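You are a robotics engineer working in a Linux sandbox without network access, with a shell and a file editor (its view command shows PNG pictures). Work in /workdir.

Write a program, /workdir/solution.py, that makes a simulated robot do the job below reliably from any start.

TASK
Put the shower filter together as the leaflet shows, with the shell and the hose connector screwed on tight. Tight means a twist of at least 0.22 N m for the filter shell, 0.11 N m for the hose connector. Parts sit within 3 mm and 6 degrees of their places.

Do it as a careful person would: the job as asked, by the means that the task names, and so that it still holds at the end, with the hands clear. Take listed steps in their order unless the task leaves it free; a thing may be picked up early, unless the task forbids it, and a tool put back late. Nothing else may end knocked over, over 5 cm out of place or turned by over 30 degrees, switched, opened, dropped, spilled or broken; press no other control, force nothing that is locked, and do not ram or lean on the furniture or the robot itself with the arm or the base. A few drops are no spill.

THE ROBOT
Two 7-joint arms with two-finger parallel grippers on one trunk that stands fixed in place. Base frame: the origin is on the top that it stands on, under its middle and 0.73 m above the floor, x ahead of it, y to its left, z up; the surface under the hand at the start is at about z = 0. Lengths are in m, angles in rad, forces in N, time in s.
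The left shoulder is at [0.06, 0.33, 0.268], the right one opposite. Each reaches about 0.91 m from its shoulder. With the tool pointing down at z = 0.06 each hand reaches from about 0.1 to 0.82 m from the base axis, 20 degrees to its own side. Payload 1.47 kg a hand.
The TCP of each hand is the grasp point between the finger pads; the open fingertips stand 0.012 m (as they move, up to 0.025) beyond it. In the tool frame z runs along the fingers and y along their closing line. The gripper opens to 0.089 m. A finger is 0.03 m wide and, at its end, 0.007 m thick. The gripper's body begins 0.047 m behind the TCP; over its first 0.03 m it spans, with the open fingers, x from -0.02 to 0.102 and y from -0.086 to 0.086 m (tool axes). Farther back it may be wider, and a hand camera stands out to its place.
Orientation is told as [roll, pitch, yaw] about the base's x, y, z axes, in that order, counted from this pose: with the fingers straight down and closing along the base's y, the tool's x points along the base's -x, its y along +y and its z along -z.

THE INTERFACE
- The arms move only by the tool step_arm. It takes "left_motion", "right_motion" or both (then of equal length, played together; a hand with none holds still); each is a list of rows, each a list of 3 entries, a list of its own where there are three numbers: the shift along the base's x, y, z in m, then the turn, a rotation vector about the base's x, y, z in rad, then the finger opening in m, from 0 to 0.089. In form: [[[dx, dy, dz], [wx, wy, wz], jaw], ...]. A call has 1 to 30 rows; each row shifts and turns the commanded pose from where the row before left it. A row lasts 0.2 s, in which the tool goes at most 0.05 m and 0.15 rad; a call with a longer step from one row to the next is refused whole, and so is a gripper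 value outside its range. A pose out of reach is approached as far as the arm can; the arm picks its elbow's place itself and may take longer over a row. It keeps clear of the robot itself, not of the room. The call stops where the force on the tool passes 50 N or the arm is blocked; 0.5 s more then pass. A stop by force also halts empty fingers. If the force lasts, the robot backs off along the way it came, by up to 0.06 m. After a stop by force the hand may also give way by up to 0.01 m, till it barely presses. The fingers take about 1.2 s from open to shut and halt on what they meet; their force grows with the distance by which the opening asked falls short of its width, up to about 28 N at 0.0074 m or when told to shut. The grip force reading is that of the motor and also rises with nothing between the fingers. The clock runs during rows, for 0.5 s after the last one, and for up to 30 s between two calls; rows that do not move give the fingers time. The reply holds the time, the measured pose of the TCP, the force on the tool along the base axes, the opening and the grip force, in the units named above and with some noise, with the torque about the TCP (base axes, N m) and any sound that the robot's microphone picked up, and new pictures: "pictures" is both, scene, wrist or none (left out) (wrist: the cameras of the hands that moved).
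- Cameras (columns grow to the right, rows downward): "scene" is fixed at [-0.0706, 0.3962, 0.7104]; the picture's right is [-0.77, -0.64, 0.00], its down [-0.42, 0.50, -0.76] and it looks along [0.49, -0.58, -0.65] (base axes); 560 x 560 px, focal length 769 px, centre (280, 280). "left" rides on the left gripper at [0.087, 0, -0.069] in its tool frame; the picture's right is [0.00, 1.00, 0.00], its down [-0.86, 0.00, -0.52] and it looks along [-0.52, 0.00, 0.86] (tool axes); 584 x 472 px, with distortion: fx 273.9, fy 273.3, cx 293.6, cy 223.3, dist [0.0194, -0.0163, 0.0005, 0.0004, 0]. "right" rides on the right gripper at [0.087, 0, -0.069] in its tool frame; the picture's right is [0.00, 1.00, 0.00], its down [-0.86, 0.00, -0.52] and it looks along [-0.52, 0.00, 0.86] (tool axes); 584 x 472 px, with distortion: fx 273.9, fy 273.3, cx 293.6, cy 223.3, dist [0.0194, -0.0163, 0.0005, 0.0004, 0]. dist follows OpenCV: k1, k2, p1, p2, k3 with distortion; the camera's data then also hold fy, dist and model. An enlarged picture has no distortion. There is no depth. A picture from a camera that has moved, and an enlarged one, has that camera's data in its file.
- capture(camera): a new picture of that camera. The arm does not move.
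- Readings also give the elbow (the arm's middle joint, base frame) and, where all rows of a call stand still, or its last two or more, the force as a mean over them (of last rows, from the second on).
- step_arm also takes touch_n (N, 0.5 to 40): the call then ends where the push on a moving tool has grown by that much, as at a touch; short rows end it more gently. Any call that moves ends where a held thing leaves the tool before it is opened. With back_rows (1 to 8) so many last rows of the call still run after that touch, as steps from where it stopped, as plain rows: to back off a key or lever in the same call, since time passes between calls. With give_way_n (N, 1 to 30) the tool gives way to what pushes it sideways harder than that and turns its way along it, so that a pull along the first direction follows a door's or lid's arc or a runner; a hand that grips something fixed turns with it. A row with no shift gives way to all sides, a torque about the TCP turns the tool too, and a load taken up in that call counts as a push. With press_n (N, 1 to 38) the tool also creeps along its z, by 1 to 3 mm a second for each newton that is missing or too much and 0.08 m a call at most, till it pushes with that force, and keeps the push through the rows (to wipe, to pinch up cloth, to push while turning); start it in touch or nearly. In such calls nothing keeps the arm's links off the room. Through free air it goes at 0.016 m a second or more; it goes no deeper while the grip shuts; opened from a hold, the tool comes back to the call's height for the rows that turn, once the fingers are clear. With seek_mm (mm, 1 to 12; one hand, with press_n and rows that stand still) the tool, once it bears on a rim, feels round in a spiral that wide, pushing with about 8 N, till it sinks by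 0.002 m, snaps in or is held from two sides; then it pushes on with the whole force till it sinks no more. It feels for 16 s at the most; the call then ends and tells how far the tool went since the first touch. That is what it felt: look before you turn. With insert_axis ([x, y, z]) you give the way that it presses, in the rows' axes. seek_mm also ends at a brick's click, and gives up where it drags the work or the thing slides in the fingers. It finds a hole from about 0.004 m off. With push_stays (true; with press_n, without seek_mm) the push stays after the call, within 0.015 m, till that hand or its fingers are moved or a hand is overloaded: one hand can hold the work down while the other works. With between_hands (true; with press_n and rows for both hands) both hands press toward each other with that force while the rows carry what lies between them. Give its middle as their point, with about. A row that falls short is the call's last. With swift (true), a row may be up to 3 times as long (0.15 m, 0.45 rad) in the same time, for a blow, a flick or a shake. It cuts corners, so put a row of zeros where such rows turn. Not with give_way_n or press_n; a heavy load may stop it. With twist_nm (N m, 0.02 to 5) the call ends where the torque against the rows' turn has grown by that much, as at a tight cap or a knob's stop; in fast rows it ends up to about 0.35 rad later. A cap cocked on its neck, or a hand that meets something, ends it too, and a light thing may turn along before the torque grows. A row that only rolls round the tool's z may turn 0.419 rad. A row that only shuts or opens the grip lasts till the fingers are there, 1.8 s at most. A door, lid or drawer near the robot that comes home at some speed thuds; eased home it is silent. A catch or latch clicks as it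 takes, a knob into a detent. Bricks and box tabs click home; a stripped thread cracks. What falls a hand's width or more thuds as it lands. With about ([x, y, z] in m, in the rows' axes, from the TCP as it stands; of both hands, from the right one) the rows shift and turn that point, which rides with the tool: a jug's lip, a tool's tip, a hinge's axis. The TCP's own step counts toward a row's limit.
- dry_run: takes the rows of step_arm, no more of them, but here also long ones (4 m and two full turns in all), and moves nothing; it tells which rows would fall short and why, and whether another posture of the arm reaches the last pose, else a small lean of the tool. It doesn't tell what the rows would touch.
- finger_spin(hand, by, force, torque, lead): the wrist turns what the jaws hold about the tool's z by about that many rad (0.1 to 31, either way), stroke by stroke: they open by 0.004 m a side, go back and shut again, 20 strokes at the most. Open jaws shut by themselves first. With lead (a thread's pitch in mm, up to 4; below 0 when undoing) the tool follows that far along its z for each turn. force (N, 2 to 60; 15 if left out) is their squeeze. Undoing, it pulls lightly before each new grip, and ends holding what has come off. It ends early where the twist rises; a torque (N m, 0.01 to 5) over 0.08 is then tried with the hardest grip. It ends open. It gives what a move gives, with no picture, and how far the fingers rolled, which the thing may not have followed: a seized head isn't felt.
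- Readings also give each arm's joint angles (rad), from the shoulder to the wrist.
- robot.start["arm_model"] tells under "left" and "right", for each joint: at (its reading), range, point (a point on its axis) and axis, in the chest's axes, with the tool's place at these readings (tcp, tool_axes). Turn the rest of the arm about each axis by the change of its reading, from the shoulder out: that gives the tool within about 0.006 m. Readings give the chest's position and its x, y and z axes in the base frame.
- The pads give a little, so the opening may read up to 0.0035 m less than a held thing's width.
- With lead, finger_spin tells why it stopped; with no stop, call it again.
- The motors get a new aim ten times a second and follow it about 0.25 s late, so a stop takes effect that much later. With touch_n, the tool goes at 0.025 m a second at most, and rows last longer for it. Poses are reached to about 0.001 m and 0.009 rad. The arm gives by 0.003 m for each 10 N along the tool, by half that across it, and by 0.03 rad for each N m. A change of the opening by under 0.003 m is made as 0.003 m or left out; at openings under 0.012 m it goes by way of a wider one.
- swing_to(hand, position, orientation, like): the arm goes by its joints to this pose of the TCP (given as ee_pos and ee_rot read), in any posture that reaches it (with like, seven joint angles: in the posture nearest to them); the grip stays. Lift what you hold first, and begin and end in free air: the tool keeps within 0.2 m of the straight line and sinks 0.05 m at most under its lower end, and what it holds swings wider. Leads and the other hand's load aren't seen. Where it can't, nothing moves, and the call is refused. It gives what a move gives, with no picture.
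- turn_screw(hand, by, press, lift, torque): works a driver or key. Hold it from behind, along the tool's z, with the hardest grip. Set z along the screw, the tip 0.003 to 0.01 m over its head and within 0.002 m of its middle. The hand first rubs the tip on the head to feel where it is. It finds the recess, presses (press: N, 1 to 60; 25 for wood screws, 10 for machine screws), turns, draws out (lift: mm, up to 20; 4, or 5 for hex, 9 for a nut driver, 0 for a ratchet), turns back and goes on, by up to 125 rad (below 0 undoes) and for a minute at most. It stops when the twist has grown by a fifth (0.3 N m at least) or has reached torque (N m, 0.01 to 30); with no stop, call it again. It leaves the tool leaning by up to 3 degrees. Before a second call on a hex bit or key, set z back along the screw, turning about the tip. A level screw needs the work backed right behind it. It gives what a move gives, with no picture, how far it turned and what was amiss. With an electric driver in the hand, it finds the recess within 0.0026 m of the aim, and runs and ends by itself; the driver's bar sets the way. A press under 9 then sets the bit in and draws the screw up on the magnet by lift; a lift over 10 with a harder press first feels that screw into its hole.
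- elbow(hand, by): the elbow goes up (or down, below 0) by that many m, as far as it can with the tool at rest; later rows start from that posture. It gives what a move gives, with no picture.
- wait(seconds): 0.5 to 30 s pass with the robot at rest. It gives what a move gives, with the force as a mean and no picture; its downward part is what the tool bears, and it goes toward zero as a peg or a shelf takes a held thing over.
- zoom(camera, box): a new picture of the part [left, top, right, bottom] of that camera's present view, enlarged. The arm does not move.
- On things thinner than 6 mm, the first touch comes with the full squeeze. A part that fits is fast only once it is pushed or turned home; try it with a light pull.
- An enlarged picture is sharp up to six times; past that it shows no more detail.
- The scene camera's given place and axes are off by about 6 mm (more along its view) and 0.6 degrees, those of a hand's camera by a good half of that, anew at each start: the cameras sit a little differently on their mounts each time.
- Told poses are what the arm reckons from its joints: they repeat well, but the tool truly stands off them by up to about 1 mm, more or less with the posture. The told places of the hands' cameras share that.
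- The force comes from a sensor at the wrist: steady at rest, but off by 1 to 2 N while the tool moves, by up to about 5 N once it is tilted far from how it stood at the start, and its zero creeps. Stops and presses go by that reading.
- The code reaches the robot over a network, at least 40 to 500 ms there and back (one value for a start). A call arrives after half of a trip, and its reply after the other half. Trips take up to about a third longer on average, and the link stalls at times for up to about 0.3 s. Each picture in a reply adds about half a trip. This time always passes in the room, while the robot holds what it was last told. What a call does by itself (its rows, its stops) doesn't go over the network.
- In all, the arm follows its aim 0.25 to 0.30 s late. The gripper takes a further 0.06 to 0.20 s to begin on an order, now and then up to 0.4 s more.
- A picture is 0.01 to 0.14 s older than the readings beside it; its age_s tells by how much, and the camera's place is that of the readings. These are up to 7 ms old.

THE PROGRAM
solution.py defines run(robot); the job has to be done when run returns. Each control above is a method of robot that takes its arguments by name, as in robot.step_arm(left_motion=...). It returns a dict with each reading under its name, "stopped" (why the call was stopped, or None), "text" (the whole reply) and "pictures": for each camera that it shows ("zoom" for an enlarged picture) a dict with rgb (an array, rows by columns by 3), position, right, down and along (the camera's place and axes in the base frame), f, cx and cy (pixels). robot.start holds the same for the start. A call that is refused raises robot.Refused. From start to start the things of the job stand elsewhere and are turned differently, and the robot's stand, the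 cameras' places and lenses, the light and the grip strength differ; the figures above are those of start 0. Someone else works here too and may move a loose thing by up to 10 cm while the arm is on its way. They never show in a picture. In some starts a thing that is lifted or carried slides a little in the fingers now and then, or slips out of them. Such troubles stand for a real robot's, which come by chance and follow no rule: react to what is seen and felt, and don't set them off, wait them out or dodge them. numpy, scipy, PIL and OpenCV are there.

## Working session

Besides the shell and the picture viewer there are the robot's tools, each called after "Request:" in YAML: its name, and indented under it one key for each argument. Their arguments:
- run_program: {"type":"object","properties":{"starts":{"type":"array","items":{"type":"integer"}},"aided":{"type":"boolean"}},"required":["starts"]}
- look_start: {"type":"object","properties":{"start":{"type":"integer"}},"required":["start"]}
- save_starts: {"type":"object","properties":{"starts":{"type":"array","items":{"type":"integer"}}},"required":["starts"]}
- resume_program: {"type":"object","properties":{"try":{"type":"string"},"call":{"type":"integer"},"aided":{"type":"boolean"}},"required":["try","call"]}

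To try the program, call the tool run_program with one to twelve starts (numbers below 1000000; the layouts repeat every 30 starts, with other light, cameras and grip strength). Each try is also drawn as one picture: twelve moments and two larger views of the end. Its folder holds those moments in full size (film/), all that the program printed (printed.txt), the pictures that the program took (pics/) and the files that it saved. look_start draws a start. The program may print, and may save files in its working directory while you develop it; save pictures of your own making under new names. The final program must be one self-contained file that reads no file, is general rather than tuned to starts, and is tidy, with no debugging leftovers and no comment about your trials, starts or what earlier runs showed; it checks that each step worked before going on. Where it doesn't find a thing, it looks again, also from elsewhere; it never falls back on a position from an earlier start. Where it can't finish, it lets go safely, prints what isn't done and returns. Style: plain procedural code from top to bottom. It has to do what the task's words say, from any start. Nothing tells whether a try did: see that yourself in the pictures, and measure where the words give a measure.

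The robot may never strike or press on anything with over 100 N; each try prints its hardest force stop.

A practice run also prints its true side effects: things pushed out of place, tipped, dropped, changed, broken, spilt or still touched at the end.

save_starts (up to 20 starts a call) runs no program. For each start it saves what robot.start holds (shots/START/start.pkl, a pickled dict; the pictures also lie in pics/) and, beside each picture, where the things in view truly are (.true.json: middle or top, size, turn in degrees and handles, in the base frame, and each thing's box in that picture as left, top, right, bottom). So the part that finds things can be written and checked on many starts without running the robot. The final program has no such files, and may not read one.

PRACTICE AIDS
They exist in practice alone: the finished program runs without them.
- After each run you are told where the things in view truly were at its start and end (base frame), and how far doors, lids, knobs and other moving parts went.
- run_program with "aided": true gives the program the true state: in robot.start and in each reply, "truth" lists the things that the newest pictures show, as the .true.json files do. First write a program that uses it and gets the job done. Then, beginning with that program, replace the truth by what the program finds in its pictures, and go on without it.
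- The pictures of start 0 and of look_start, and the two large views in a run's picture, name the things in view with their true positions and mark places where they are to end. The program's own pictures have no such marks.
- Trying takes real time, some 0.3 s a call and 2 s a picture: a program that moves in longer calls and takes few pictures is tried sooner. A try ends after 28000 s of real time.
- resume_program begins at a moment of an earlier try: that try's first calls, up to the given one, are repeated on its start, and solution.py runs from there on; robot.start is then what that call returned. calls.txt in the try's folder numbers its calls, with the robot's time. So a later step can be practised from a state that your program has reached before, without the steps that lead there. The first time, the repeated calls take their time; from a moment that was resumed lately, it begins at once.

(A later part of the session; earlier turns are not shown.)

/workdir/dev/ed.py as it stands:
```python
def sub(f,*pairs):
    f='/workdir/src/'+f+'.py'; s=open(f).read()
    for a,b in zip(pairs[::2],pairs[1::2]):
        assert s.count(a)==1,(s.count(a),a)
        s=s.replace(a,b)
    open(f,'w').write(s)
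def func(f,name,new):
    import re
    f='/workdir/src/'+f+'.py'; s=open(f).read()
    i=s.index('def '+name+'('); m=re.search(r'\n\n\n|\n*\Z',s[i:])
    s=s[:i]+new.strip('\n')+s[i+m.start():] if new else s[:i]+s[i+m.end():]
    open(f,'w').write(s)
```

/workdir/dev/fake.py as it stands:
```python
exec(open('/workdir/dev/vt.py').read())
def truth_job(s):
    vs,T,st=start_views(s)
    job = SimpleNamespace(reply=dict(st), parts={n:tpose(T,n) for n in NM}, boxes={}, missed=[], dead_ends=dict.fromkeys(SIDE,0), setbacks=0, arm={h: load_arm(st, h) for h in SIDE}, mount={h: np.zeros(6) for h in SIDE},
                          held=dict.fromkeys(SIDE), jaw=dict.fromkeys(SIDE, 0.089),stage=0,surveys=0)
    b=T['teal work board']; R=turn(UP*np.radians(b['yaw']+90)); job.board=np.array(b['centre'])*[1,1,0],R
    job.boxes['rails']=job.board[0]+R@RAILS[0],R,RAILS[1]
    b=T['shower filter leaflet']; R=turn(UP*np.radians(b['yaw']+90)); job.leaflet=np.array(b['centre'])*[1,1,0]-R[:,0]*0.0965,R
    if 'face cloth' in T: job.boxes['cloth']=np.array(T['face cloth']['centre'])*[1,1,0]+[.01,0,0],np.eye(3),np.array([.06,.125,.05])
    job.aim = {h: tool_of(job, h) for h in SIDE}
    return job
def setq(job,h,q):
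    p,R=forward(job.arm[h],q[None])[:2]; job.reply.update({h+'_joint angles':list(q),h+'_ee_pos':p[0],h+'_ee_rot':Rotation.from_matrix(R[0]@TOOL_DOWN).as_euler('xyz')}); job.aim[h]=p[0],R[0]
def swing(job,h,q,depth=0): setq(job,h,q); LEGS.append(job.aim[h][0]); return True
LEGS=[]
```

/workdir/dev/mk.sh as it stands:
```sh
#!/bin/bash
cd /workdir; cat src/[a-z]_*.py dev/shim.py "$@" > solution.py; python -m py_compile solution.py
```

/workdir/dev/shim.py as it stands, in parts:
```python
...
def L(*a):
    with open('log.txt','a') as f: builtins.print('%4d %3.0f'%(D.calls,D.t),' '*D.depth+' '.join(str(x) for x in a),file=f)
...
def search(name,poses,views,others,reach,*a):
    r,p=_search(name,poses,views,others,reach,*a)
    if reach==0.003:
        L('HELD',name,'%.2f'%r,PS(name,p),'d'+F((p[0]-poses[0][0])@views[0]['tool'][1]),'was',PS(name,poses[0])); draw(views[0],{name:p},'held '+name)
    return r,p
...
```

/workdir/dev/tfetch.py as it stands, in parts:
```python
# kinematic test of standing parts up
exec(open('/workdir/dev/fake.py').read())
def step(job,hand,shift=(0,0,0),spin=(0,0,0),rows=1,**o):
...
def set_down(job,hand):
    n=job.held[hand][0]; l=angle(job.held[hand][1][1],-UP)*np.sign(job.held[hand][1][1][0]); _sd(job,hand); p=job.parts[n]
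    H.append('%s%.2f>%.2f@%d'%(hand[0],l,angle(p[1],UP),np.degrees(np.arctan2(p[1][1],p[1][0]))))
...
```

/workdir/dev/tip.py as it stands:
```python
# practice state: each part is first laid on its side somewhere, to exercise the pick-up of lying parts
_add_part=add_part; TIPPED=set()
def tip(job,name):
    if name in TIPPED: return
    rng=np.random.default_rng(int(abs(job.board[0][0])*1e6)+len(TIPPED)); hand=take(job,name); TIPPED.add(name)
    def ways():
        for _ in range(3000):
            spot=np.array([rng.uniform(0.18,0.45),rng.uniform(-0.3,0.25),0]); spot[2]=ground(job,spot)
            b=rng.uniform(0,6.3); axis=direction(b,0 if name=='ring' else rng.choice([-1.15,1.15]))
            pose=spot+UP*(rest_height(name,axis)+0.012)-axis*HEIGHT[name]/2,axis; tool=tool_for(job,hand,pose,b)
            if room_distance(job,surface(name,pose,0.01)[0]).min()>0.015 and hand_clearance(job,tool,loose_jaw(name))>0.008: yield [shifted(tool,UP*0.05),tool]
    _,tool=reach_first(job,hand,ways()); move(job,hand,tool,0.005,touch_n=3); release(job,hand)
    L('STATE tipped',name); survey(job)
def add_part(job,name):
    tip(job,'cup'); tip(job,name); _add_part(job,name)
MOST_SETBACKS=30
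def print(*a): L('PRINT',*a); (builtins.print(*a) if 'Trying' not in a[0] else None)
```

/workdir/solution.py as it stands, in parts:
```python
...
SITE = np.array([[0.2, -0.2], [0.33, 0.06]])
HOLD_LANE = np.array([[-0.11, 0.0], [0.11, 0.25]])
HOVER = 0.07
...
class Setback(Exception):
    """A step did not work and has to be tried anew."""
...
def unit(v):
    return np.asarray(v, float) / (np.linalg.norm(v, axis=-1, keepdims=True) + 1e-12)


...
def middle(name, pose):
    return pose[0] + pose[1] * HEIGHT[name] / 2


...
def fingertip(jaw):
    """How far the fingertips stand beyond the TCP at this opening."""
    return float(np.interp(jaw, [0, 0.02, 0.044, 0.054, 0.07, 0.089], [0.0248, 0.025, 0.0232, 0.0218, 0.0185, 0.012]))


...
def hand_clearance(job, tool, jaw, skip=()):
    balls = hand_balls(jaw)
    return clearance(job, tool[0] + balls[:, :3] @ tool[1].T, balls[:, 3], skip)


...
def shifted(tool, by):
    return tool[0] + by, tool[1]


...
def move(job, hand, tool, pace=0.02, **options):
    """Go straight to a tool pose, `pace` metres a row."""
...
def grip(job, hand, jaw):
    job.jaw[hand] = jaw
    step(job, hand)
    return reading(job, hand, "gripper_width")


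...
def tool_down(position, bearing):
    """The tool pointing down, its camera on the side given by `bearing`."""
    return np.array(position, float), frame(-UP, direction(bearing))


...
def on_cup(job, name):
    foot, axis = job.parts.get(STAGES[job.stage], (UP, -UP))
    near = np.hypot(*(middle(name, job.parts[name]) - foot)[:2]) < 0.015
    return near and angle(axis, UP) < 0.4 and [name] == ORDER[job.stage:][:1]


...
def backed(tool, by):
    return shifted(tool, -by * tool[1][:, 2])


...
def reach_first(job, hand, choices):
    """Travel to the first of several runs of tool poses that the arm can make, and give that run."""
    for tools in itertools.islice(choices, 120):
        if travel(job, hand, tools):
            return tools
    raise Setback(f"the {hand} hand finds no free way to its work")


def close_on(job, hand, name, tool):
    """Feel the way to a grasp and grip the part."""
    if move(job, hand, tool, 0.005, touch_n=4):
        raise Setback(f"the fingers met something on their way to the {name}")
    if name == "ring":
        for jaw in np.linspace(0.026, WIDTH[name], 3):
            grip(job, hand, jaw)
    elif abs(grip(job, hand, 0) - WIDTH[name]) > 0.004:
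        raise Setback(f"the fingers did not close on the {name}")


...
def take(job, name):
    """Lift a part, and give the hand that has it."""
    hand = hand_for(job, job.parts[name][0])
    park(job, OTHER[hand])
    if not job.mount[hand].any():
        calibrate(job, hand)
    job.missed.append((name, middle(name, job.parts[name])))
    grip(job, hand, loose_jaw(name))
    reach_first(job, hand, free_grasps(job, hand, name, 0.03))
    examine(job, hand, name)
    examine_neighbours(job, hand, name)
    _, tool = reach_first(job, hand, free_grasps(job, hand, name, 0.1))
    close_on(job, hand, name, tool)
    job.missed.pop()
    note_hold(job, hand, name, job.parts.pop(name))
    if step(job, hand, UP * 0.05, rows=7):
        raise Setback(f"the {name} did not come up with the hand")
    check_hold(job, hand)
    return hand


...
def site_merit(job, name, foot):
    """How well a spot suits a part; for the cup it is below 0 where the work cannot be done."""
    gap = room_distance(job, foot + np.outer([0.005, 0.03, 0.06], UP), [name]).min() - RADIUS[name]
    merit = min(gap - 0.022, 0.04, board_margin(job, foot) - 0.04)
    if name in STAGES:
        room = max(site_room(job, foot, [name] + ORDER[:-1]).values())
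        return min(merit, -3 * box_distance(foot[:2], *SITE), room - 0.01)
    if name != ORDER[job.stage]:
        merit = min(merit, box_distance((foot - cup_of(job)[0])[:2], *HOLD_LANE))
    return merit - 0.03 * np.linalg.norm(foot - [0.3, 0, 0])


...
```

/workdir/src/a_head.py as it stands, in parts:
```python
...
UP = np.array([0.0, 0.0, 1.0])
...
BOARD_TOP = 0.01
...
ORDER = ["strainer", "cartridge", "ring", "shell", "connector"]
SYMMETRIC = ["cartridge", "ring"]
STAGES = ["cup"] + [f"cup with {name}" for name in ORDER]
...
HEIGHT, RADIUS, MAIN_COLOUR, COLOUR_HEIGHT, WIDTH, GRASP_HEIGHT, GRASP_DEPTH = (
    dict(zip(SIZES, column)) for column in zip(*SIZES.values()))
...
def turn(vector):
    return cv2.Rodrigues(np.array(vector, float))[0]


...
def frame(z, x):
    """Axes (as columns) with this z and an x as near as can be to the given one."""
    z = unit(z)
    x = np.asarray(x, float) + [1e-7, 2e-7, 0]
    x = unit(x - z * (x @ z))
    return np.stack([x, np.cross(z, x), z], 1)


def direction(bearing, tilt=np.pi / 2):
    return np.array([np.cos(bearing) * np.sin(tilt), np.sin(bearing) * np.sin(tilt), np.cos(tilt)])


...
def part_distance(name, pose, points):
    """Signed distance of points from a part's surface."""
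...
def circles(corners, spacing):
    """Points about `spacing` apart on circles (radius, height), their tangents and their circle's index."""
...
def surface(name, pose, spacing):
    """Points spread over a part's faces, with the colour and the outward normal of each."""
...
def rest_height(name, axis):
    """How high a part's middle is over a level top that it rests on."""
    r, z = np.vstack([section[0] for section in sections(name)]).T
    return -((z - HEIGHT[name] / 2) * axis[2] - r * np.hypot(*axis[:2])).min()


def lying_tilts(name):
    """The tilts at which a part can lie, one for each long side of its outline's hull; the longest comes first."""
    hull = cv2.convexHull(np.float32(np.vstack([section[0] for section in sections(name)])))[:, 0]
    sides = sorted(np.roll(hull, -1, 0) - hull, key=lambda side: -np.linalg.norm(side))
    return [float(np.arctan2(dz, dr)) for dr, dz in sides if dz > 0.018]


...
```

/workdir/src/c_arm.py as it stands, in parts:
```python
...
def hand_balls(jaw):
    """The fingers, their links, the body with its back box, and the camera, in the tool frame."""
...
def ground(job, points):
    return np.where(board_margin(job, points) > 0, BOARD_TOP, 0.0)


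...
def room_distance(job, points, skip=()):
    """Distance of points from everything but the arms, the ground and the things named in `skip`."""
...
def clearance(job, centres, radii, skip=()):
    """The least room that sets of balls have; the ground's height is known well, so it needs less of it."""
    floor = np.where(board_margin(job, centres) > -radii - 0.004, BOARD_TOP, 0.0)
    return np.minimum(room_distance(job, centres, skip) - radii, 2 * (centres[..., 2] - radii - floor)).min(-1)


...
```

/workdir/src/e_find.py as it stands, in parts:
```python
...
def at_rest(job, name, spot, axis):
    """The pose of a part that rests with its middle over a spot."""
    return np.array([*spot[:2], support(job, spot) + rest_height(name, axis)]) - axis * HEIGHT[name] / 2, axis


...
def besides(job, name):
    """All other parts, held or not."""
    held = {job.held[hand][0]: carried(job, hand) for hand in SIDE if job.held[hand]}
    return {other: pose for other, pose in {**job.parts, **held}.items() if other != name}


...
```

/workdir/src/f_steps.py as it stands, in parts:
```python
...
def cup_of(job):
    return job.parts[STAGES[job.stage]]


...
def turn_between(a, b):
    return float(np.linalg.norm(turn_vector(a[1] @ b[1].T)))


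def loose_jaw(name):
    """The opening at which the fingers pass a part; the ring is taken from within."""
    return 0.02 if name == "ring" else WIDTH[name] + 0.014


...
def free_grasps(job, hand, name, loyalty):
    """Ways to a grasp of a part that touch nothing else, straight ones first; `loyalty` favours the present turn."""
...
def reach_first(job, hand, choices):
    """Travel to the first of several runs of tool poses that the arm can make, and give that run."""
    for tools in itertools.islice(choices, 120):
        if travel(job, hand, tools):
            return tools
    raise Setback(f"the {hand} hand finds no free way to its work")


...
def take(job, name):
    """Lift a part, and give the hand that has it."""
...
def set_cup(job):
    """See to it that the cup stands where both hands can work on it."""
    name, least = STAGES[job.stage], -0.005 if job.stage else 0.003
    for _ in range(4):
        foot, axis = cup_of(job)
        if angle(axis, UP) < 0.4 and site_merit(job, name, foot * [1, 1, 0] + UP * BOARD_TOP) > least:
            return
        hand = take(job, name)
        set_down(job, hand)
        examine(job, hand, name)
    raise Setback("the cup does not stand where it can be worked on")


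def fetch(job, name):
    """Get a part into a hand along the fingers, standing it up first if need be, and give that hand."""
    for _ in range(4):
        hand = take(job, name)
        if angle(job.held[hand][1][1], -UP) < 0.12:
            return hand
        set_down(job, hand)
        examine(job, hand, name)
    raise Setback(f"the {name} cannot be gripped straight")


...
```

```bash
cat /tmp/bash_jobs.1000/0ee9350fef35/stdout
```

```text
052_start101 221 stage 0 17s strainer r0.41 e13 t114/112
052_start102 233 stage 1 18s cartridge r0.79 e2 t1/180
049_start168 299 stage 4 27s connector r0.60 e8 t5/109
052_start103 268 stage 1 14s cartridge r0.79 e3 t1/180
052_start103 534 stage 4 10s connector r0.71 e6 t21/180
052_start103 553 stage 4 11s connector r0.52 e6 t20/180
052_start103 572 stage 4 19s connector r0.34 e6 t21/180
052_start103 591 stage 4 10s connector r0.25 e6 t20/180
052_start103 610 stage 4 10s connector r0.24 e8 t18/180
052_start103 641 stage 4 21s connector r0.22 e5 t17/180
052_start103 660 stage 4 13s connector r0.17 e5 t21/180
052_start103 679 stage 4 12s connector r0.17 e5 t20/180
052_start103 698 stage 4 23s connector r0.18 e5 t20/180
052_start103 717 stage 4 15s connector r0.12 e8 t22/180
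052_start103 772 stage 4 19s connector r0.59 e14 t24/180
052_start103 808 stage 4 21s connector r0.41 e14 t23/180
052_start103 903 stage 4 17s connector r0.39 e11 t21/180
052_start103 942 stage 4 19s connector r0.26 e14 t23/180
052_start105 12 stage 0 19s cup r0.82 e10 t1/0
81
```

```bash
cd /workdir && cat > /tmp/ed3.py <<'EOF'
exec(open('/workdir/dev/ed.py').read())
func('e_find','resting_poses','''
def resting_poses(job, name, spot):
    """The ways in which a part may rest over a spot: upright, upside down, lying or, by a prop, leaning."""
    symmetric = name in SYMMETRIC
    around = spot * [1, 1, 0] + circles(np.array([[0.02, BOARD_TOP], [RADIUS[name] + 0.025, BOARD_TOP]]), 0.02)[0]
    axes = [UP] if symmetric else [UP, -UP]
    axes += [direction(a, tilt) for tilt in lying_tilts(name) for a in np.arange(10 if symmetric else 20) * np.pi / 10]
    if np.ptp(ground(job, around)) > 0 or room_distance(job, around, [name, *STAGES * (name in STAGES)]).min() < 0.01:
        axes += [direction(a, 0.35) for a in np.arange(6) * np.pi / 3]
    return [at_rest(job, name, spot, axis) for axis in axes]
''')
EOF
python /tmp/ed3.py; (timeout 560 python dev/tfetch.py 0 40 > /tmp/f0.txt 2>&1 & timeout 560 python dev/tfetch.py 40 80 > /tmp/f1.txt 2>&1; wait); cat /tmp/f?.txt | wc -l;  grep -h FAIL /tmp/f?.txt | cut -c1-200
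```

```text
112
33 26 shell [221. -15.  41.] ax-87/2.3 FAIL right hand finds no free w left hand finds no free wa 0s
39 29 cup [257.  26.  40.] ax48/1.6 FAIL right hand finds no free w right hand finds no free w 2s
61 12 shell [398. -68.  40.] ax-118/1.6 FAIL right hand finds no free w left hand finds no free wa 0s
```

```bash
cd /workdir && cat > dev/tfree.py <<'EOF'
exec(open('/workdir/dev/fake.py').read())
import collections
C=collections.Counter()
for k in range(int(sys.argv[1]),int(sys.argv[2])):
    rng=np.random.default_rng(k); s=int(rng.integers(30)); job=truth_job(s); job.setbacks=0
    name=['connector','shell','cartridge','strainer','cup'][k%5]
    if name!='cup':
        job.stage=ORDER.index(name)
        for n in ['cup']+ORDER[:job.stage]: del job.parts[n]
        job.parts[STAGES[job.stage]]=np.array([0.285,0.0,0.01]),UP
        for n in ORDER[job.stage+1:]:
            if np.linalg.norm(job.parts[n][0]-cup_of(job)[0])<0.08: del job.parts[n]
    while 1:
        ax=direction(rng.uniform(0,6.28),rng.choice(lying_tilts(name)))
        c=np.array([rng.uniform(0.15,0.5),rng.uniform(-0.35,0.3),0]); c[2]=ground(job,c)+rest_height(name,ax)
        P=surface(name,(c-ax*HEIGHT[name]/2,ax),0.005)[0]
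        if room_distance(job,P,[name]).min()>0 and (P[:,2]-ground(job,P)).min()>-0.001: break
    job.parts[name]=c-ax*HEIGHT[name]/2,ax
    ok=lambda: next(free_grasps(job,'right',name,0),None) is not None
    if ok(): r='ok'
    else:
        job.parts={name:job.parts[name]}
        if ok(): r='part'
        else:
            job.boxes={}
            if ok(): r='rails/cloth'
            else:
                job.leaflet=(np.array([9.,0,0]),np.eye(3)); r='leaflet' if ok() else 'edge'
    C[name,r]+=1
print(sorted(C.items()))
EOF
(timeout 560 python dev/tfree.py 0 400 | tail -1 & timeout 560 python dev/tfree.py 400 800 | tail -1; wait)
```

```text
[(('cartridge', 'ok'), 79), (('cartridge', 'part'), 1), (('connector', 'leaflet'), 1), (('connector', 'ok'), 78), (('connector', 'part'), 1), (('cup', 'ok'), 79), (('cup', 'part'), 1), (('shell', 'ok'), 79), (('shell', 'part'), 1), (('strainer', 'edge'), 3), (('strainer', 'ok'), 72), (('strainer', 'part'), 5)]
[(('cartridge', 'ok'), 76), (('cartridge', 'part'), 4), (('connector', 'leaflet'), 1), (('connector', 'ok'), 79), (('cup', 'ok'), 78), (('cup', 'part'), 2), (('shell', 'leaflet'), 2), (('shell', 'ok'), 75), (('shell', 'part'), 2), (('shell', 'rails/cloth'), 1), (('strainer', 'edge'), 3), (('strainer', 'ok'), 72), (('strainer', 'part'), 5)]
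```

```bash
cd /workdir && cat > /tmp/ed4.py <<'EOF'
exec(open('/workdir/dev/ed.py').read())
sub('f_steps','''def close_on(job, hand, name, tool):''','''def push_clear(job, hand, name):
    """Push a hemmed-in part a little way toward open ground with the closed fingers."""
    pose, ranked = job.parts[name], []
    points, centre = surface(name, pose, 0.008)[0], middle(name, pose)
    for bearing, side in itertools.product(np.arange(16) * np.pi / 8, (1, -1)):
        way = direction(bearing)
        behind = centre + way * (((points - centre) @ way).min() - 0.022)
        first = tool_down([*behind[:2], BOARD_TOP + 0.003 + fingertip(0)], bearing + side * np.pi / 2)
        last, swept = shifted(first, way * 0.05), points + np.multiply.outer([[0], [0.02], [0.04]], way)
        now, *gaps = np.minimum(room_distance(job, swept, [name]), 0.03 + 8 * (swept[..., 2] - ground(job, swept))).min(1)
        if min(hand_clearance(job, first, 0), hand_clearance(job, last, 0, [name]), min(gaps) - min(now, 0)) > 0.002:
            merit = gaps[1] + 0.01 * abs(way @ pose[1]) + 0.01 * way @ unit(WORKPLACE - centre)
            ranked.append((merit, [backed(first, HOVER), first, last]))
    grip(job, hand, 0)
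    _, first, last = reach_first(job, hand, [tools for _, tools in sorted(ranked, key=lambda entry: -entry[0])])
    if not move(job, hand, first, 0.005, touch_n=3):
        move(job, hand, last, 0.002, touch_n=4)
        move(job, hand, first, 0.005)


def approach(job, hand, name, loyalty):
    """Come up to a free grasp of a part and give it; where there is none, make room for the next attempt."""
    try:
        return reach_first(job, hand, free_grasps(job, hand, name, loyalty))[1]
    except Setback:
        if not on_cup(job, name):
            push_clear(job, hand, name)
        raise


def close_on(job, hand, name, tool):''',
'''    reach_first(job, hand, free_grasps(job, hand, name, 0.03))
''','''    approach(job, hand, name, 0.03)
''',
'''    _, tool = reach_first(job, hand, free_grasps(job, hand, name, 0.1))
    close_on(job, hand, name, tool)
''','''    close_on(job, hand, name, approach(job, hand, name, 0.1))
''','np.linalg.norm(foot - [0.3, 0, 0])','np.linalg.norm(foot - WORKPLACE)')
sub('a_head','HOLD_LANE =','WORKPLACE = np.array([0.3, 0.0, 0.0])\nHOLD_LANE =')
EOF
python /tmp/ed4.py; cat > dev/push.py <<'EOF'
exec(open('/workdir/dev/tip.py').read()) if 0 else None
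PUSHED=set(); _approach=approach
def approach(job,hand,name,loyalty):
    if name in TIPPED and name not in PUSHED and loyalty>0.05:
        PUSHED.add(name); L('STATE push',name); push_clear(job,hand,name); raise Setback('pushed')
    return _approach(job,hand,name,loyalty)
EOF
sed -i 1d dev/push.py; cat dev/tip.py dev/push.py > /tmp/tp.py; dev/mk.sh /tmp/tp.py; tail -8 solution.py
```

```text
    tip(job,'cup'); tip(job,name); _add_part(job,name)
MOST_SETBACKS=30
def print(*a): L('PRINT',*a); (builtins.print(*a) if 'Trying' not in a[0] else None)
PUSHED=set(); _approach=approach
def approach(job,hand,name,loyalty):
    if name in TIPPED and name not in PUSHED and loyalty>0.05:
        PUSHED.add(name); L('STATE push',name); push_clear(job,hand,name); raise Setback('pushed')
    return _approach(job,hand,name,loyalty)
```

Request:
run_program:
  starts: [106,107,108,109,110,111]
  aided: true

```text
start 106: the program ran to its end; ended at 1720 s after 786 calls; force stops 0; side effects: none; picture: runs/054_start106/film.png
truly, at the start (base frame, m): filter cup middle [0.32, 0.106, 0.038], turned 178.0 degrees; strainer middle [0.181, -0.115, 0.035], turned -180.0 degrees; pleated cartridge middle [0.418, 0.051, 0.039], turned -67.0 degrees; sealing ring middle [0.238, -0.262, 0.02], turned -90.0 degrees; filter shell middle [0.36, -0.071, 0.045], turned 134.0 degrees; hose connector middle [0.391, -0.328, 0.028], turned -89.0 degrees; shower filter leaflet middle [0.592, -0.09, 0.133], turned -86.0 degrees; teal work board middle [0.293, -0.137, 0.009], turned -90.0 degrees; face cloth middle [0.462, 0.393, 0.018], its own corners [[0.519, 0.395, 0.003], [0.496, 0.291, 0.018], [0.442, 0.271, 0.029], [0.519, 0.509, 0.003]], 29% lying open
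truly, at the end (base frame, m): filter cup middle [0.249, -0.138, 0.038], turned -54.0 degrees; strainer middle [0.25, -0.139, 0.059], turned -9.0 degrees; pleated cartridge middle [0.25, -0.139, 0.071], turned 54.0 degrees; sealing ring middle [0.249, -0.139, 0.053], turned 177.0 degrees; filter shell middle [0.249, -0.138, 0.09], turned 62.0 degrees; hose connector middle [0.249, -0.138, 0.13], turned -68.0 degrees; face cloth middle [0.462, 0.393, 0.018], its own corners [[0.519, 0.395, 0.003], [0.496, 0.291, 0.018], [0.442, 0.271, 0.029], [0.519, 0.509, 0.003]], 29% lying open
The shell is tightened with 0.41 N m.
The connector is tightened with 0.25 N m.
The filter is put together.

start 107: the program ran to its end; ended at 1833 s after 941 calls; force stops 0; side effects: none; picture: runs/054_start107/film.png
truly, at the start (base frame, m): filter cup middle [0.404, 0.297, 0.029], turned -8.0 degrees; strainer middle [0.176, 0.036, 0.032], turned -67.0 degrees; pleated cartridge middle [0.39, 0.038, 0.039], turned -118.0 degrees; sealing ring middle [0.269, -0.123, 0.02], turned -91.0 degrees; filter shell middle [0.413, -0.128, 0.045], turned -119.0 degrees; hose connector middle [0.407, 0.108, 0.028], turned -158.0 degrees; face cloth middle [0.462, 0.543, 0.018], its own corners [[0.52, 0.545, 0.003], [0.496, 0.441, 0.018], [0.442, 0.421, 0.029], [0.519, 0.659, 0.003]], 29% lying open; teal work board middle [0.326, 0.001, 0.009], turned -91.0 degrees; shower filter leaflet middle [0.587, 0.041, 0.133], turned -90.0 degrees
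truly, at the end (base frame, m): filter cup middle [0.271, 0.006, 0.038], turned 95.0 degrees; pleated cartridge middle [0.272, 0.007, 0.071], turned -96.0 degrees; sealing ring middle [0.271, 0.006, 0.053], turned 129.0 degrees; filter shell middle [0.271, 0.006, 0.09], turned -77.0 degrees; hose connector middle [0.271, 0.006, 0.13], turned -49.0 degrees; face cloth middle [0.462, 0.543, 0.018], its own corners [[0.52, 0.545, 0.003], [0.496, 0.441, 0.018], [0.442, 0.421, 0.029], [0.519, 0.659, 0.003]], 29% lying open
The shell is tightened with 0.41 N m.
The connector is tightened with 0.24 N m.
The filter is put together.

start 108: the program ran to its end; ended at 3285 s after 1189 calls; force stops 0; side effects: filter cartridge on the floor; picture: runs/054_start108/film.png
truly, at the start (base frame, m): filter cup middle [0.252, -0.099, 0.038], turned -57.0 degrees; strainer middle [0.189, 0.031, 0.035], turned -56.0 degrees; pleated cartridge middle [0.431, 0.098, 0.039], turned 138.0 degrees; sealing ring middle [0.265, -0.225, 0.02], turned -90.0 degrees; filter shell middle [0.407, -0.035, 0.045], turned 29.0 degrees; hose connector middle [0.432, -0.305, 0.028], turned -102.0 degrees; shower filter leaflet middle [0.588, -0.044, 0.133], turned -86.0 degrees; teal work board middle [0.32, -0.1, 0.009], turned -90.0 degrees
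truly, at the end (base frame, m): filter cup middle [0.261, -0.09, 0.038], turned -19.0 degrees; strainer middle [0.261, -0.091, 0.059], turned -51.0 degrees; pleated cartridge middle [-0.096, 0.662, -0.708], turned -16.0 degrees; sealing ring middle [0.265, -0.225, 0.02], turned -90.0 degrees; filter shell middle [0.407, -0.035, 0.045], turned 29.0 degrees; hose connector middle [0.432, -0.305, 0.028], turned -102.0 degrees; face cloth middle [0.462, 0.443, 0.018], its own corners [[0.519, 0.445, 0.003], [0.496, 0.341, 0.018], [0.442, 0.321, 0.029], [0.519, 0.559, 0.003]], 29% lying open
Not fitted: cartridge, ring, shell, connector

start 109: the program ran to its end; ended at 1307 s after 599 calls; force stops 0; side effects: none; picture: runs/054_start109/film.png
truly, at the start (base frame, m): filter cup middle [0.226, -0.152, 0.038], turned -88.0 degrees; strainer middle [0.161, 0.002, 0.035], turned 142.0 degrees; pleated cartridge middle [0.317, -0.092, 0.039], turned 70.0 degrees; sealing ring middle [0.215, -0.225, 0.02], turned -90.0 degrees; filter shell middle [0.339, -0.286, 0.045], turned 15.0 degrees; hose connector middle [0.37, -0.152, 0.028], turned -70.0 degrees; shower filter leaflet middle [0.546, -0.11, 0.133], turned -88.0 degrees; teal work board middle [0.27, -0.1, 0.009], turned -90.0 degrees
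truly, at the end (base frame, m): filter cup middle [0.431, -0.186, 0.03], turned -55.0 degrees; strainer middle [0.449, 0.233, 0.025], turned -164.0 degrees; pleated cartridge middle [0.317, -0.092, 0.039], turned 70.0 degrees; sealing ring middle [0.215, -0.225, 0.02], turned -90.0 degrees; filter shell middle [0.339, -0.286, 0.045], turned 15.0 degrees; hose connector middle [0.37, -0.152, 0.028], turned -70.0 degrees; face cloth middle [0.412, 0.443, 0.018], its own corners [[0.469, 0.445, 0.003], [0.446, 0.341, 0.018], [0.392, 0.321, 0.029], [0.469, 0.559, 0.003]], 29% lying open
Not fitted: strainer, cartridge, ring, shell, connector

start 110: the program ran to its end; ended at 2313 s after 972 calls; force stops 0; side effects: none; picture: runs/054_start110/film.png
truly, at the start (base frame, m): filter cup middle [0.319, -0.098, 0.038], turned 89.0 degrees; strainer middle [0.192, 0.103, 0.035], turned 159.0 degrees; pleated cartridge middle [0.351, 0.128, 0.039], turned 103.0 degrees; sealing ring middle [0.236, -0.199, 0.02], turned -90.0 degrees; filter shell middle [0.378, -0.003, 0.045], turned 24.0 degrees; hose connector middle [0.412, 0.122, 0.028], turned -69.0 degrees; teal work board middle [0.291, -0.074, 0.009], turned -90.0 degrees; shower filter leaflet middle [0.589, -0.057, 0.133], turned -90.0 degrees
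truly, at the end (base frame, m): filter cup middle [0.237, -0.075, 0.038], turned 89.0 degrees; strainer middle [0.237, -0.075, 0.059], turned -166.0 degrees; pleated cartridge middle [0.237, -0.075, 0.071], turned -175.0 degrees; sealing ring middle [0.237, -0.074, 0.053], turned 122.0 degrees; filter shell middle [0.237, -0.075, 0.09], turned 43.0 degrees; hose connector middle [0.237, -0.075, 0.13], turned -68.0 degrees; face cloth middle [0.462, 0.493, 0.018], its own corners [[0.52, 0.495, 0.003], [0.496, 0.391, 0.018], [0.442, 0.371, 0.029], [0.519, 0.609, 0.003]], 29% lying open
The shell is tightened with 0.41 N m.
The connector is tightened with 0.24 N m.
The filter is put together.

start 111: the program ran to its end; ended at 1813 s after 832 calls; force stops 0; side effects: none; picture: runs/054_start111/film.png
truly, at the start (base frame, m): filter cup middle [0.367, 0.138, 0.038], turned 109.0 degrees; strainer middle [0.196, 0.068, 0.035], turned 148.0 degrees; pleated cartridge middle [0.359, 0.026, 0.039], turned 163.0 degrees; sealing ring middle [0.271, -0.236, 0.02], turned -86.0 degrees; filter shell middle [0.39, -0.121, 0.045], turned -64.0 degrees; hose connector middle [0.42, -0.038, 0.028], turned -174.0 degrees; face cloth middle [0.462, 0.393, 0.018], its own corners [[0.519, 0.395, 0.003], [0.496, 0.291, 0.018], [0.442, 0.271, 0.029], [0.519, 0.509, 0.003]], 29% lying open; teal work board middle [0.317, -0.107, 0.009], turned -86.0 degrees; shower filter leaflet middle [0.604, -0.15, 0.133], turned -90.0 degrees
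truly, at the end (base frame, m): filter cup middle [0.252, -0.069, 0.038], turned 167.0 degrees; pleated cartridge middle [0.253, -0.068, 0.071], turned 61.0 degrees; sealing ring middle [0.252, -0.069, 0.053], turned -144.0 degrees; filter shell middle [0.252, -0.069, 0.09], turned 61.0 degrees; hose connector middle [0.252, -0.069, 0.13], turned 162.0 degrees; face cloth middle [0.462, 0.393, 0.018], its own corners [[0.519, 0.395, 0.003], [0.496, 0.291, 0.018], [0.442, 0.271, 0.029], [0.519, 0.509, 0.003]], 29% lying open
The shell is tightened with 0.41 N m.
The connector is tightened with 0.24 N m.
The filter is put together.
```

```bash
cd /workdir && for s in 106 107 108 109 110 111; do echo "== $s"; grep -E "STATE push|Trying" runs/054_start$s/log.txt | grep -v "again: pushed" | sed 's/PRINT Trying again://; s/  */ /g' | cut -c1-75 | head -16 | paste -sd'|' ; done; dev/ev 054_start109 60 200 | grep -v FOUND.[srco][thiao] | cut -c1-180 | head -30
```

```text
== 106
 62 137 the strainer is not where it was seen.| 105 240 STATE push cup| 173 380 STATE push strainer| 256 550 STATE push cartridge| 353 760 STATE push ring| 447 950 STATE push shell| 448 954 the right hand finds no free way to its work.| 607 1340 STATE push connector
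== 107
 51 88 the left arm was stopped on its way (stopped (left hand): the held t| 149 230 STATE push cup| 214 352 STATE push strainer| 317 542 STATE push cartridge| 433 751 STATE push ring| 543 963 STATE push shell| 544 966 the right hand finds no free way to its work.| 684 1301 the right arm was stopped on its way (stopped (right hand): the h| 706 1344 STATE push connector| 772 1461 the right arm was stopped on its way (stopped (right hand): the h
== 108
 31 59 the cup is not where it was seen.| 85 176 the right arm was stopped on its way (stopped (right hand): the hel| 121 269 the strainer is not to be seen.| 157 354 STATE push cup| 230 498 STATE push strainer| 231 500 the right hand finds no free way to its work.| 309 664 STATE push cartridge| 355 776 the cartridge is not to be seen.| 391 872 the cartridge is not to be seen.| 427 978 the cartridge is not to be seen.| 463 1076 the cartridge is not to be seen.| 499 1182 the cartridge is not to be seen.| 535 1300 the cartridge is not to be seen.| 571 1408 the cartridge is not to be seen.| 607 1518 the cartridge is not to be seen.| 643 1631 the cartridge is not to be seen.
== 109
 31 58 the cup is not where it was seen.| 96 198 the right hand finds no free way to its work.| 111 234 the right hand finds no free way to its work.| 126 272 the right hand finds no free way to its work.| 153 320 the right hand finds no free way to its work.| 168 356 the right hand finds no free way to its work.| 183 394 the right hand finds no free way to its work.| 198 429 the right hand finds no free way to its work.| 213 462 the right hand finds no free way to its work.| 240 512 the right hand finds no free way to its work.| 255 546 the right hand finds no free way to its work.| 270 581 the right hand finds no free way to its work.| 285 616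 the right hand finds no free way to its work.| 300 650 the right hand finds no free way to its work.| 327 699 the right hand finds no free way to its work.| 342 740 the right hand finds no free way to its work.
== 110
 31 68 the cup is not where it was seen.| 141 288 STATE push cup| 142 292 the right hand finds no free way to its work.| 179 378 STATE push strainer| 256 556 the right hand finds no free way to its work.| 275 609 STATE push cartridge| 276 612 the right hand finds no free way to its work.| 307 711 the right hand finds no free way to its work.| 322 756 the right hand finds no free way to its work.| 450 1042 STATE push ring| 547 1248 STATE push shell| 548 1252 the right hand finds no free way to its work.| 571 1316 the fingers met something on their way to the shell.| 621 1467 the shell does not go onto the cup.| 806 1930 STATE push connector
== 111
 92 194 STATE push cup| 93 198 the right hand finds no free way to its work.| 153 314 STATE push strainer| 210 437 the fingers did not close on the cartridge.| 254 542 STATE push cartridge| 364 776 STATE push ring| 473 988 STATE push shell| 474 991 the right hand finds no free way to its work.| 502 1061 the right arm was stopped on its way (stopped (right hand): the h| 681 1480 STATE push connector
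 61 114 STATE tipped cup
 69 123 HELD strainer 0.08 [439.7 -252.1 55.6] tilt 20.9 err[274.3 -261.9 43.9] t0 d[6.5 -6.2 -11.6] was [432.7 -257.6 43.9] tilt 0.0 err[271.7 -259.6
 69 123 FOUND cup [432.3 -257.7 19.9] tilt 67.7 err[-1.2 0.1 0.5] t68
 69 123 take strainer
 73 146 SEE strainer 0.73 1 [160.0 0.9 10.0] tilt 0.0 err[-1.0 -1.1 -0.0] t0
 75 151 .step_ r touch=4 [160.2 0.5 68.7] [-3.14] F[0.0 0.0 0.2] M[-0.01 -0.03 0.01] w26.4 g0 stra[161 2 35] y142 t0 cup[431 -232 30] y-44 t68
 78 154 HELD strainer 0.66 [159.6 1.3 59.5] tilt 0.9 err[-1.1 -0.4 -0.5] t0 d[-0.3 -0.0 0.7] was [159.9 1.3 60.2] tilt 0.0 err[-1.1 -0.7 0.2] t0
 80 161 .step_ r touch=3 [408.8 194.4 57.4] [-0.01 1.15 -2.50] F[0.2 -0.4 0.2] M[0.01 0.01 0.06] w12.1 g26 stra[434 215 45] y154 t66 cup[431 -232 30] 
 82 163 STATE tipped strainer
 93 176 HELD strainer 0.08 [436.2 -257.1 53.0] tilt 1.9 err[-12.0 -490.2 52.9] t0 d[3.2 -0.6 -9.0] was [432.9 -257.4 43.9] tilt 0.0 err[-16.1 -490.4 4
 93 176 FOUND cup [432.5 -257.5 19.9] tilt 67.6 err[-1.0 0.3 0.6] t68
 93 176 add_part strainer
 93 176 take cup
 96 198 PRINT Trying again: the right hand finds no free way to its work.
 108 210 HELD strainer 0.09 [436.1 -244.9 55.3] tilt 19.3 err[-12.7 -486.1 53.9] t0 d[0.4 -12.6 -11.4] was [433.1 -257.2 43.9] tilt 0.0 err[-15.9 -490
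 108 210 FOUND cup [432.9 -257.2 19.9] tilt 67.4 err[-0.7 0.5 0.6] t68
 108 210 add_part strainer
 108 210 take cup
 111 234 PRINT Trying again: the right hand finds no free way to its work.
 123 246 HELD strainer 0.08 [439.6 -254.9 64.6] tilt 12.4 err[-12.3 -492.5 64.0] t0 d[6.2 -2.6 -20.6] was [433.3 -257.5 44.0] tilt 0.0 err[-15.7 -490.
 123 246 FOUND cup [432.9 -257.7 19.9] tilt 67.7 err[-0.6 0.1 0.5] t68
 123 246 add_part strainer
 123 246 take cup
 126 272 PRINT Trying again: the right hand finds no free way to its work.
 138 283 HELD strainer 0.08 [431.6 -240.3 56.5] tilt 26.1 err[-16.4 -484.2 54.0] t0 d[1.0 -13.1 -12.5] was [429.4 -253.2 44.0] tilt 0.0 err[-19.6 -486
 138 283 FOUND cup [429.2 -253.3 20.0] tilt 67.9 err[-4.4 4.5 0.5] t68
 138 283 calibrate right
 141 306 SEE cartridge 0.68 1 [317.7 -89.6 10.0] tilt 0.0 err[0.7 2.4 -0.0] t0
 143 308 SEE cartridge 0.70 1 [315.7 -90.7 10.0] tilt 0.0 err[-1.3 1.3 -0.0] t0
 145 310 SEE cartridge 0.69 1 [311.4 -91.4 10.0] tilt 0.0 err[-5.6 0.6 -0.0] t0
```

View /workdir/runs/054_start109/film.png

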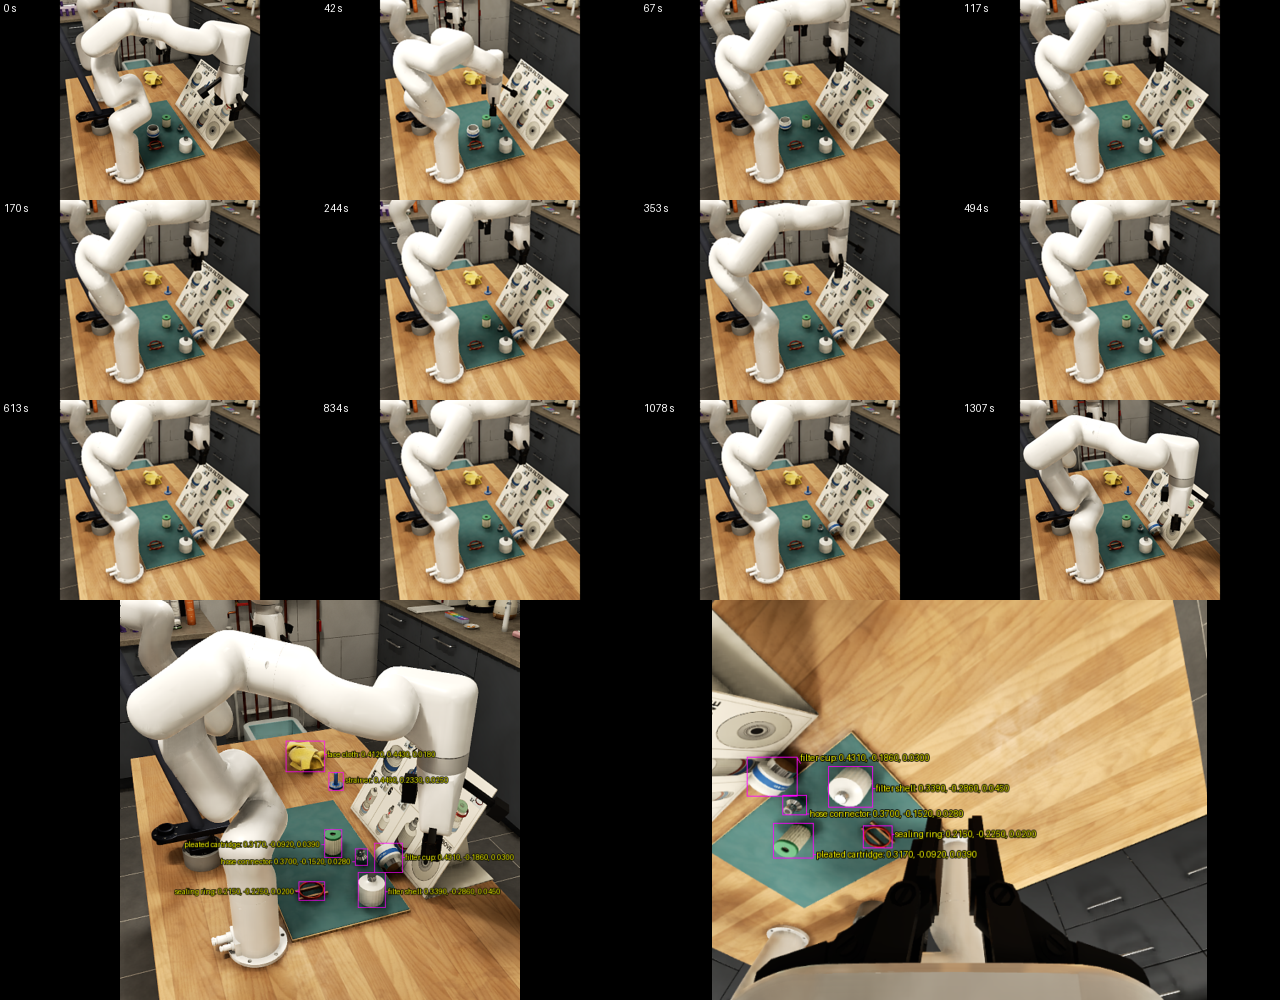

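```bash
cd /workdir && W=170 dev/lg 054_start108 309 322 | grep -E "step_|STATE" | cut -c1-170; cp src/f_steps.py /tmp/f_steps_push.py; cat > /tmp/ed5.py <<'EOF'
exec(open('/workdir/dev/ed.py').read())
func('f_steps','grasp','''
def grasp(name, pose, bearing, lean=0.0, corner=0, roll=0.0):
    """The tool pose that grips a part across its axis, in the pads' middle or, by `corner` 1 or -1, at their edge."""
    across = direction(bearing - np.pi / 2)
    rot = frame(-pose[1], np.cross(across, -pose[1])) @ turn([0, 0, roll]) @ turn([0, lean, 0])
    depth = min(GRASP_DEPTH[name], 0.005) if corner else GRASP_DEPTH[name]
    point = pose[0] + pose[1] * (GRASP_HEIGHT[name] - 0.003 * abs(corner))
    return point - rot @ [0.009 * corner, 0, fingertip(WIDTH[name]) - depth], rot
''')
func('f_steps','free_grasps','''
def free_grasps(job, hand, name, loyalty):
    """Ways to a grasp of a part that touch nothing else, straight ones first; `loyalty` favours the present turn."""
    pose, balls, ranked = job.parts[name], hand_balls(loose_jaw(name)), []
    lying = abs(pose[1][2]) < 0.7
    bearings = np.arctan2(pose[1][1], pose[1][0]) + np.arange(0, 2 * np.pi, np.pi if lying else np.pi / 12)
    rolls = np.arange(-3, 4) * 0.2 if lying else [0.0]
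    sizes = [0.0] if name == "ring" else np.arange(0, 2.5, 0.15)
    for size in sizes:
        for bearing, lean, corner, roll in itertools.product(bearings, {size, -size}, (0, 1, -1), rolls):
            if corner and not lean:
                continue
            tool = grasp(name, pose, bearing, lean, corner, roll)
            centres = np.array([backed(tool, by)[0] + balls[:, :3] @ tool[1].T for by in np.linspace(0, HOVER, 6)])
            room = min(clearance(job, centres, balls[:, 3], [name]).min(), 0.016)
            if room > 0.001 and (part_distance(name, pose, centres) - balls[:, 3]).min() > 0:
                merit = 25 * room - size - 0.3 * abs(corner) - 2 * abs(roll) - 0.35 * (lean > 0) + 0.3 * (lean == 0)
                ranked.append((merit - loyalty * turn_between(tool, job.aim[hand]), [backed(tool, HOVER), tool]))
        ranked.sort(key=lambda entry: entry[0])
        while ranked and (ranked[-1][0] > 0.2 - size or size == sizes[-1]):
            yield ranked.pop()[1]
''')
EOF
python /tmp/ed5.py; (timeout 560 python dev/tfree.py 0 400 | tail -1 & timeout 560 python dev/tfree.py 400 800 | tail -1; wait)
```

```text
 309 664 STATE push cartridge
 310 666 .step_ r [195.2 173.4 112.6] [-0.01 0.25 1.42] F[-0.8 0.4 0.6] M[-0.03 -0.11 0.01] w0.0 g23 cart[189 139 31] y-179 t88 cup[261 -90 38] y-19 t0
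 317 680 .step_ r touch=3 [239.3 160.0 37.7] [1.96] F[-0.6 0.5 0.4] M[-0.08 -0.08 -0.01] w0.0 g22 cart[189 139 31] y-179 t88 cup[261 -90 38] y-19 t0
 318 686 .step_ r touch=4 [192.1 141.4 37.5] [1.96] F[-0.5 0.3 0.2] M[-0.05 -0.07 -0.01] w0.0 g23 cart[-102 663 -708] y165 t90 cup[261 -90 38] y-19 t0 heard: thud, thud
 319 689 .step_ r [239.0 160.3 37.9] [1.96] F[-0.7 0.6 0.5] M[-0.10 -0.10 -0.01] w0.0 g23 cart[-96 662 -708] y-16 t90 cup[261 -90 38] y-19 t0
[(('cartridge', 'ok'), 79), (('cartridge', 'part'), 1), (('connector', 'ok'), 79), (('connector', 'part'), 1), (('cup', 'ok'), 80), (('shell', 'ok'), 80), (('strainer', 'edge'), 3), (('strainer', 'ok'), 73), (('strainer', 'part'), 4)]
[(('cartridge', 'ok'), 80), (('connector', 'leaflet'), 1), (('connector', 'ok'), 79), (('cup', 'ok'), 80), (('shell', 'ok'), 80), (('strainer', 'edge'), 3), (('strainer', 'ok'), 74), (('strainer', 'part'), 3)]
```

```bash
cd /workdir && cat > /tmp/ed6.py <<'EOF'
exec(open('/workdir/dev/ed.py').read())
func('f_steps','push_clear',''); func('f_steps','approach','')
sub('f_steps','''    approach(job, hand, name, 0.03)
''','''    reach_first(job, hand, free_grasps(job, hand, name, 0.03))
''','''    close_on(job, hand, name, approach(job, hand, name, 0.1))
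''','''    _, tool = reach_first(job, hand, free_grasps(job, hand, name, 0.1))
    close_on(job, hand, name, tool)
''','itertools.islice(choices, 120)','itertools.islice(choices, 160)',
'''def fetch(job, name):''','''def make_room(job, name):
    """Put a part's nearest neighbour aside if no grasp is free."""
    gaps = {other: np.linalg.norm(pose[0] - job.parts[name][0]) for other, pose in besides(job, name).items()}
    if min(gaps.values()) < 0.12 and not on_cup(job, name) and not any(free_grasps(job, "right", name, 0)):
        set_down(job, take(job, min(gaps, key=gaps.get)))


def fetch(job, name):''','''    for _ in range(4):
        hand = take(job, name)
''','''    make_room(job, name)
    for _ in range(4):
        hand = take(job, name)
''')
EOF
python /tmp/ed6.py; sed -i "s/if reach==0.003:/if reach==0.003 and not a:/" dev/shim.py; (timeout 570 python dev/tfetch.py 0 40 > /tmp/f0.txt 2>&1 & timeout 570 python dev/tfetch.py 40 80 > /tmp/f1.txt 2>&1; wait); cat /tmp/f?.txt | grep -c " ok ";  grep -hE "FAIL|Error" /tmp/f?.txt | cut -c1-200; grep -hE "^(33|39|61) " /tmp/f?.txt; dev/ev 054_start110 250 330 | grep -v FOUND.[src][thiou] | cut -c1-160 | head -30
```

```text
80
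33 26 shell [221. -15.  41.] ax-87/2.3 ok r-1.80>1.57@-89 r-0.45>0.00@25 7s
39 29 cup [257.  26.  40.] ax48/1.6 ok r-0.60>0.00@-74 4s
61 12 shell [398. -68.  40.] ax-118/1.6 ok r-0.30>0.00@-119 3s
 253 527 HELD cartridge 0.03 [232.2 -89.7 54.1] tilt 18.4 err[-227.4 55.2 59.6] t90 d[2.0 11.0 -11.4] was [230.1 -78.7 42.6] tilt 0.0 err[-231.9 57.3 
 253 527 HELD cartridge 0.04 [223.0 -61.4 54.2] tilt 19.2 err[-235.2 65.8 59.5] t90 d[0.2 -11.1 -11.6] was [222.7 -72.6 42.5] tilt 0.0 err[-239.3 63.4
 253 527 FOUND cartridge [444.2 -160.0 25.0] tilt 92.7 err[0.5 -1.5 1.6] t90
 253 527 add_part cartridge
 253 527 take cartridge
 256 556 PRINT Trying again: the right hand finds no free way to its work.
 268 570 HELD cartridge 0.03 [234.7 -92.1 54.2] tilt 19.8 err[-228.1 53.7 59.5] t90 d[6.4 12.9 -11.7] was [229.7 -78.7 42.5] tilt 0.0 err[-232.3 57.3 
 268 570 HELD cartridge 0.04 [222.5 -61.5 54.1] tilt 19.7 err[-235.2 65.7 59.4] t90 d[0.6 -11.4 -11.7] was [223.0 -72.9 42.4] tilt 0.0 err[-239.0 63.1
 268 570 FOUND cartridge [437.6 -153.7 22.3] tilt 88.1 err[-6.1 4.8 1.2] t90
 268 570 add_part cartridge
 268 570 take cartridge
 272 605 SEE cartridge 0.61 1 [480.8 -114.5 21.7] tilt 88.4 err[0.3 -0.8 0.5] t90
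 275 609 SEE cartridge 0.63 2 [481.0 -114.5 21.5] tilt 88.5 err[0.4 -0.7 0.3] t90
 275 609 STATE push cartridge
 276 612 PRINT Trying again: the right hand finds no free way to its work.
 288 627 HELD cartridge 0.03 [234.4 -94.5 55.2] tilt 23.7 err[-228.2 53.2 59.8] t90 d[7.3 14.1 -12.5] was [230.0 -79.2 42.8] tilt 0.0 err[-232.0 56.8 
 288 627 HELD cartridge 0.04 [221.8 -61.7 55.8] tilt 16.2 err[-235.4 67.8 61.7] t90 d[1.7 -11.0 -13.1] was [222.4 -72.8 42.7] tilt 0.0 err[-239.6 63.2
 296 656 HELD cartridge 0.04 [231.0 -95.8 55.6] tilt 25.2 err[-230.0 52.6 59.9] t90 d[12.2 11.6 -12.7] was [229.0 -79.0 42.9] tilt 0.0 err[-233.0 57.0
 304 686 HELD cartridge 0.00 [229.2 -79.4 42.9] tilt 0.0 err[-232.8 56.6 49.9] t90 d[0.0 0.0 0.0] was [229.2 -79.4 42.9] tilt 0.0 err[-232.8 56.6 49.9
 304 686 FOUND cartridge [443.7 -160.9 22.3] tilt 90.0 err[0.1 -2.5 0.3] t90
 304 686 add_part cartridge
 304 686 take cartridge
 307 711 PRINT Trying again: the right hand finds no free way to its work.
 319 725 HELD cartridge 0.03 [232.7 -89.8 54.0] tilt 17.9 err[-227.2 54.9 59.6] t90 d[2.5 11.2 -11.4] was [230.2 -78.6 42.6] tilt 0.0 err[-231.8 57.4 
 319 725 HELD cartridge 0.04 [223.1 -61.6 54.2] tilt 19.5 err[-234.9 65.5 59.6] t90 d[0.3 -11.0 -11.7] was [222.9 -72.7 42.6] tilt 0.0 err[-239.1 63.3
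 319 725 FOUND cartridge [444.0 -159.9 24.9] tilt 92.6 err[0.3 -1.5 1.6] t90
 319 725 add_part cartridge
 319 725 take cartridge
 322 756 PRINT Trying again: the right hand finds no free way to its work.
```

```bash
cd /workdir && dev/mk.sh dev/tip.py
```

```text
(no output)
```

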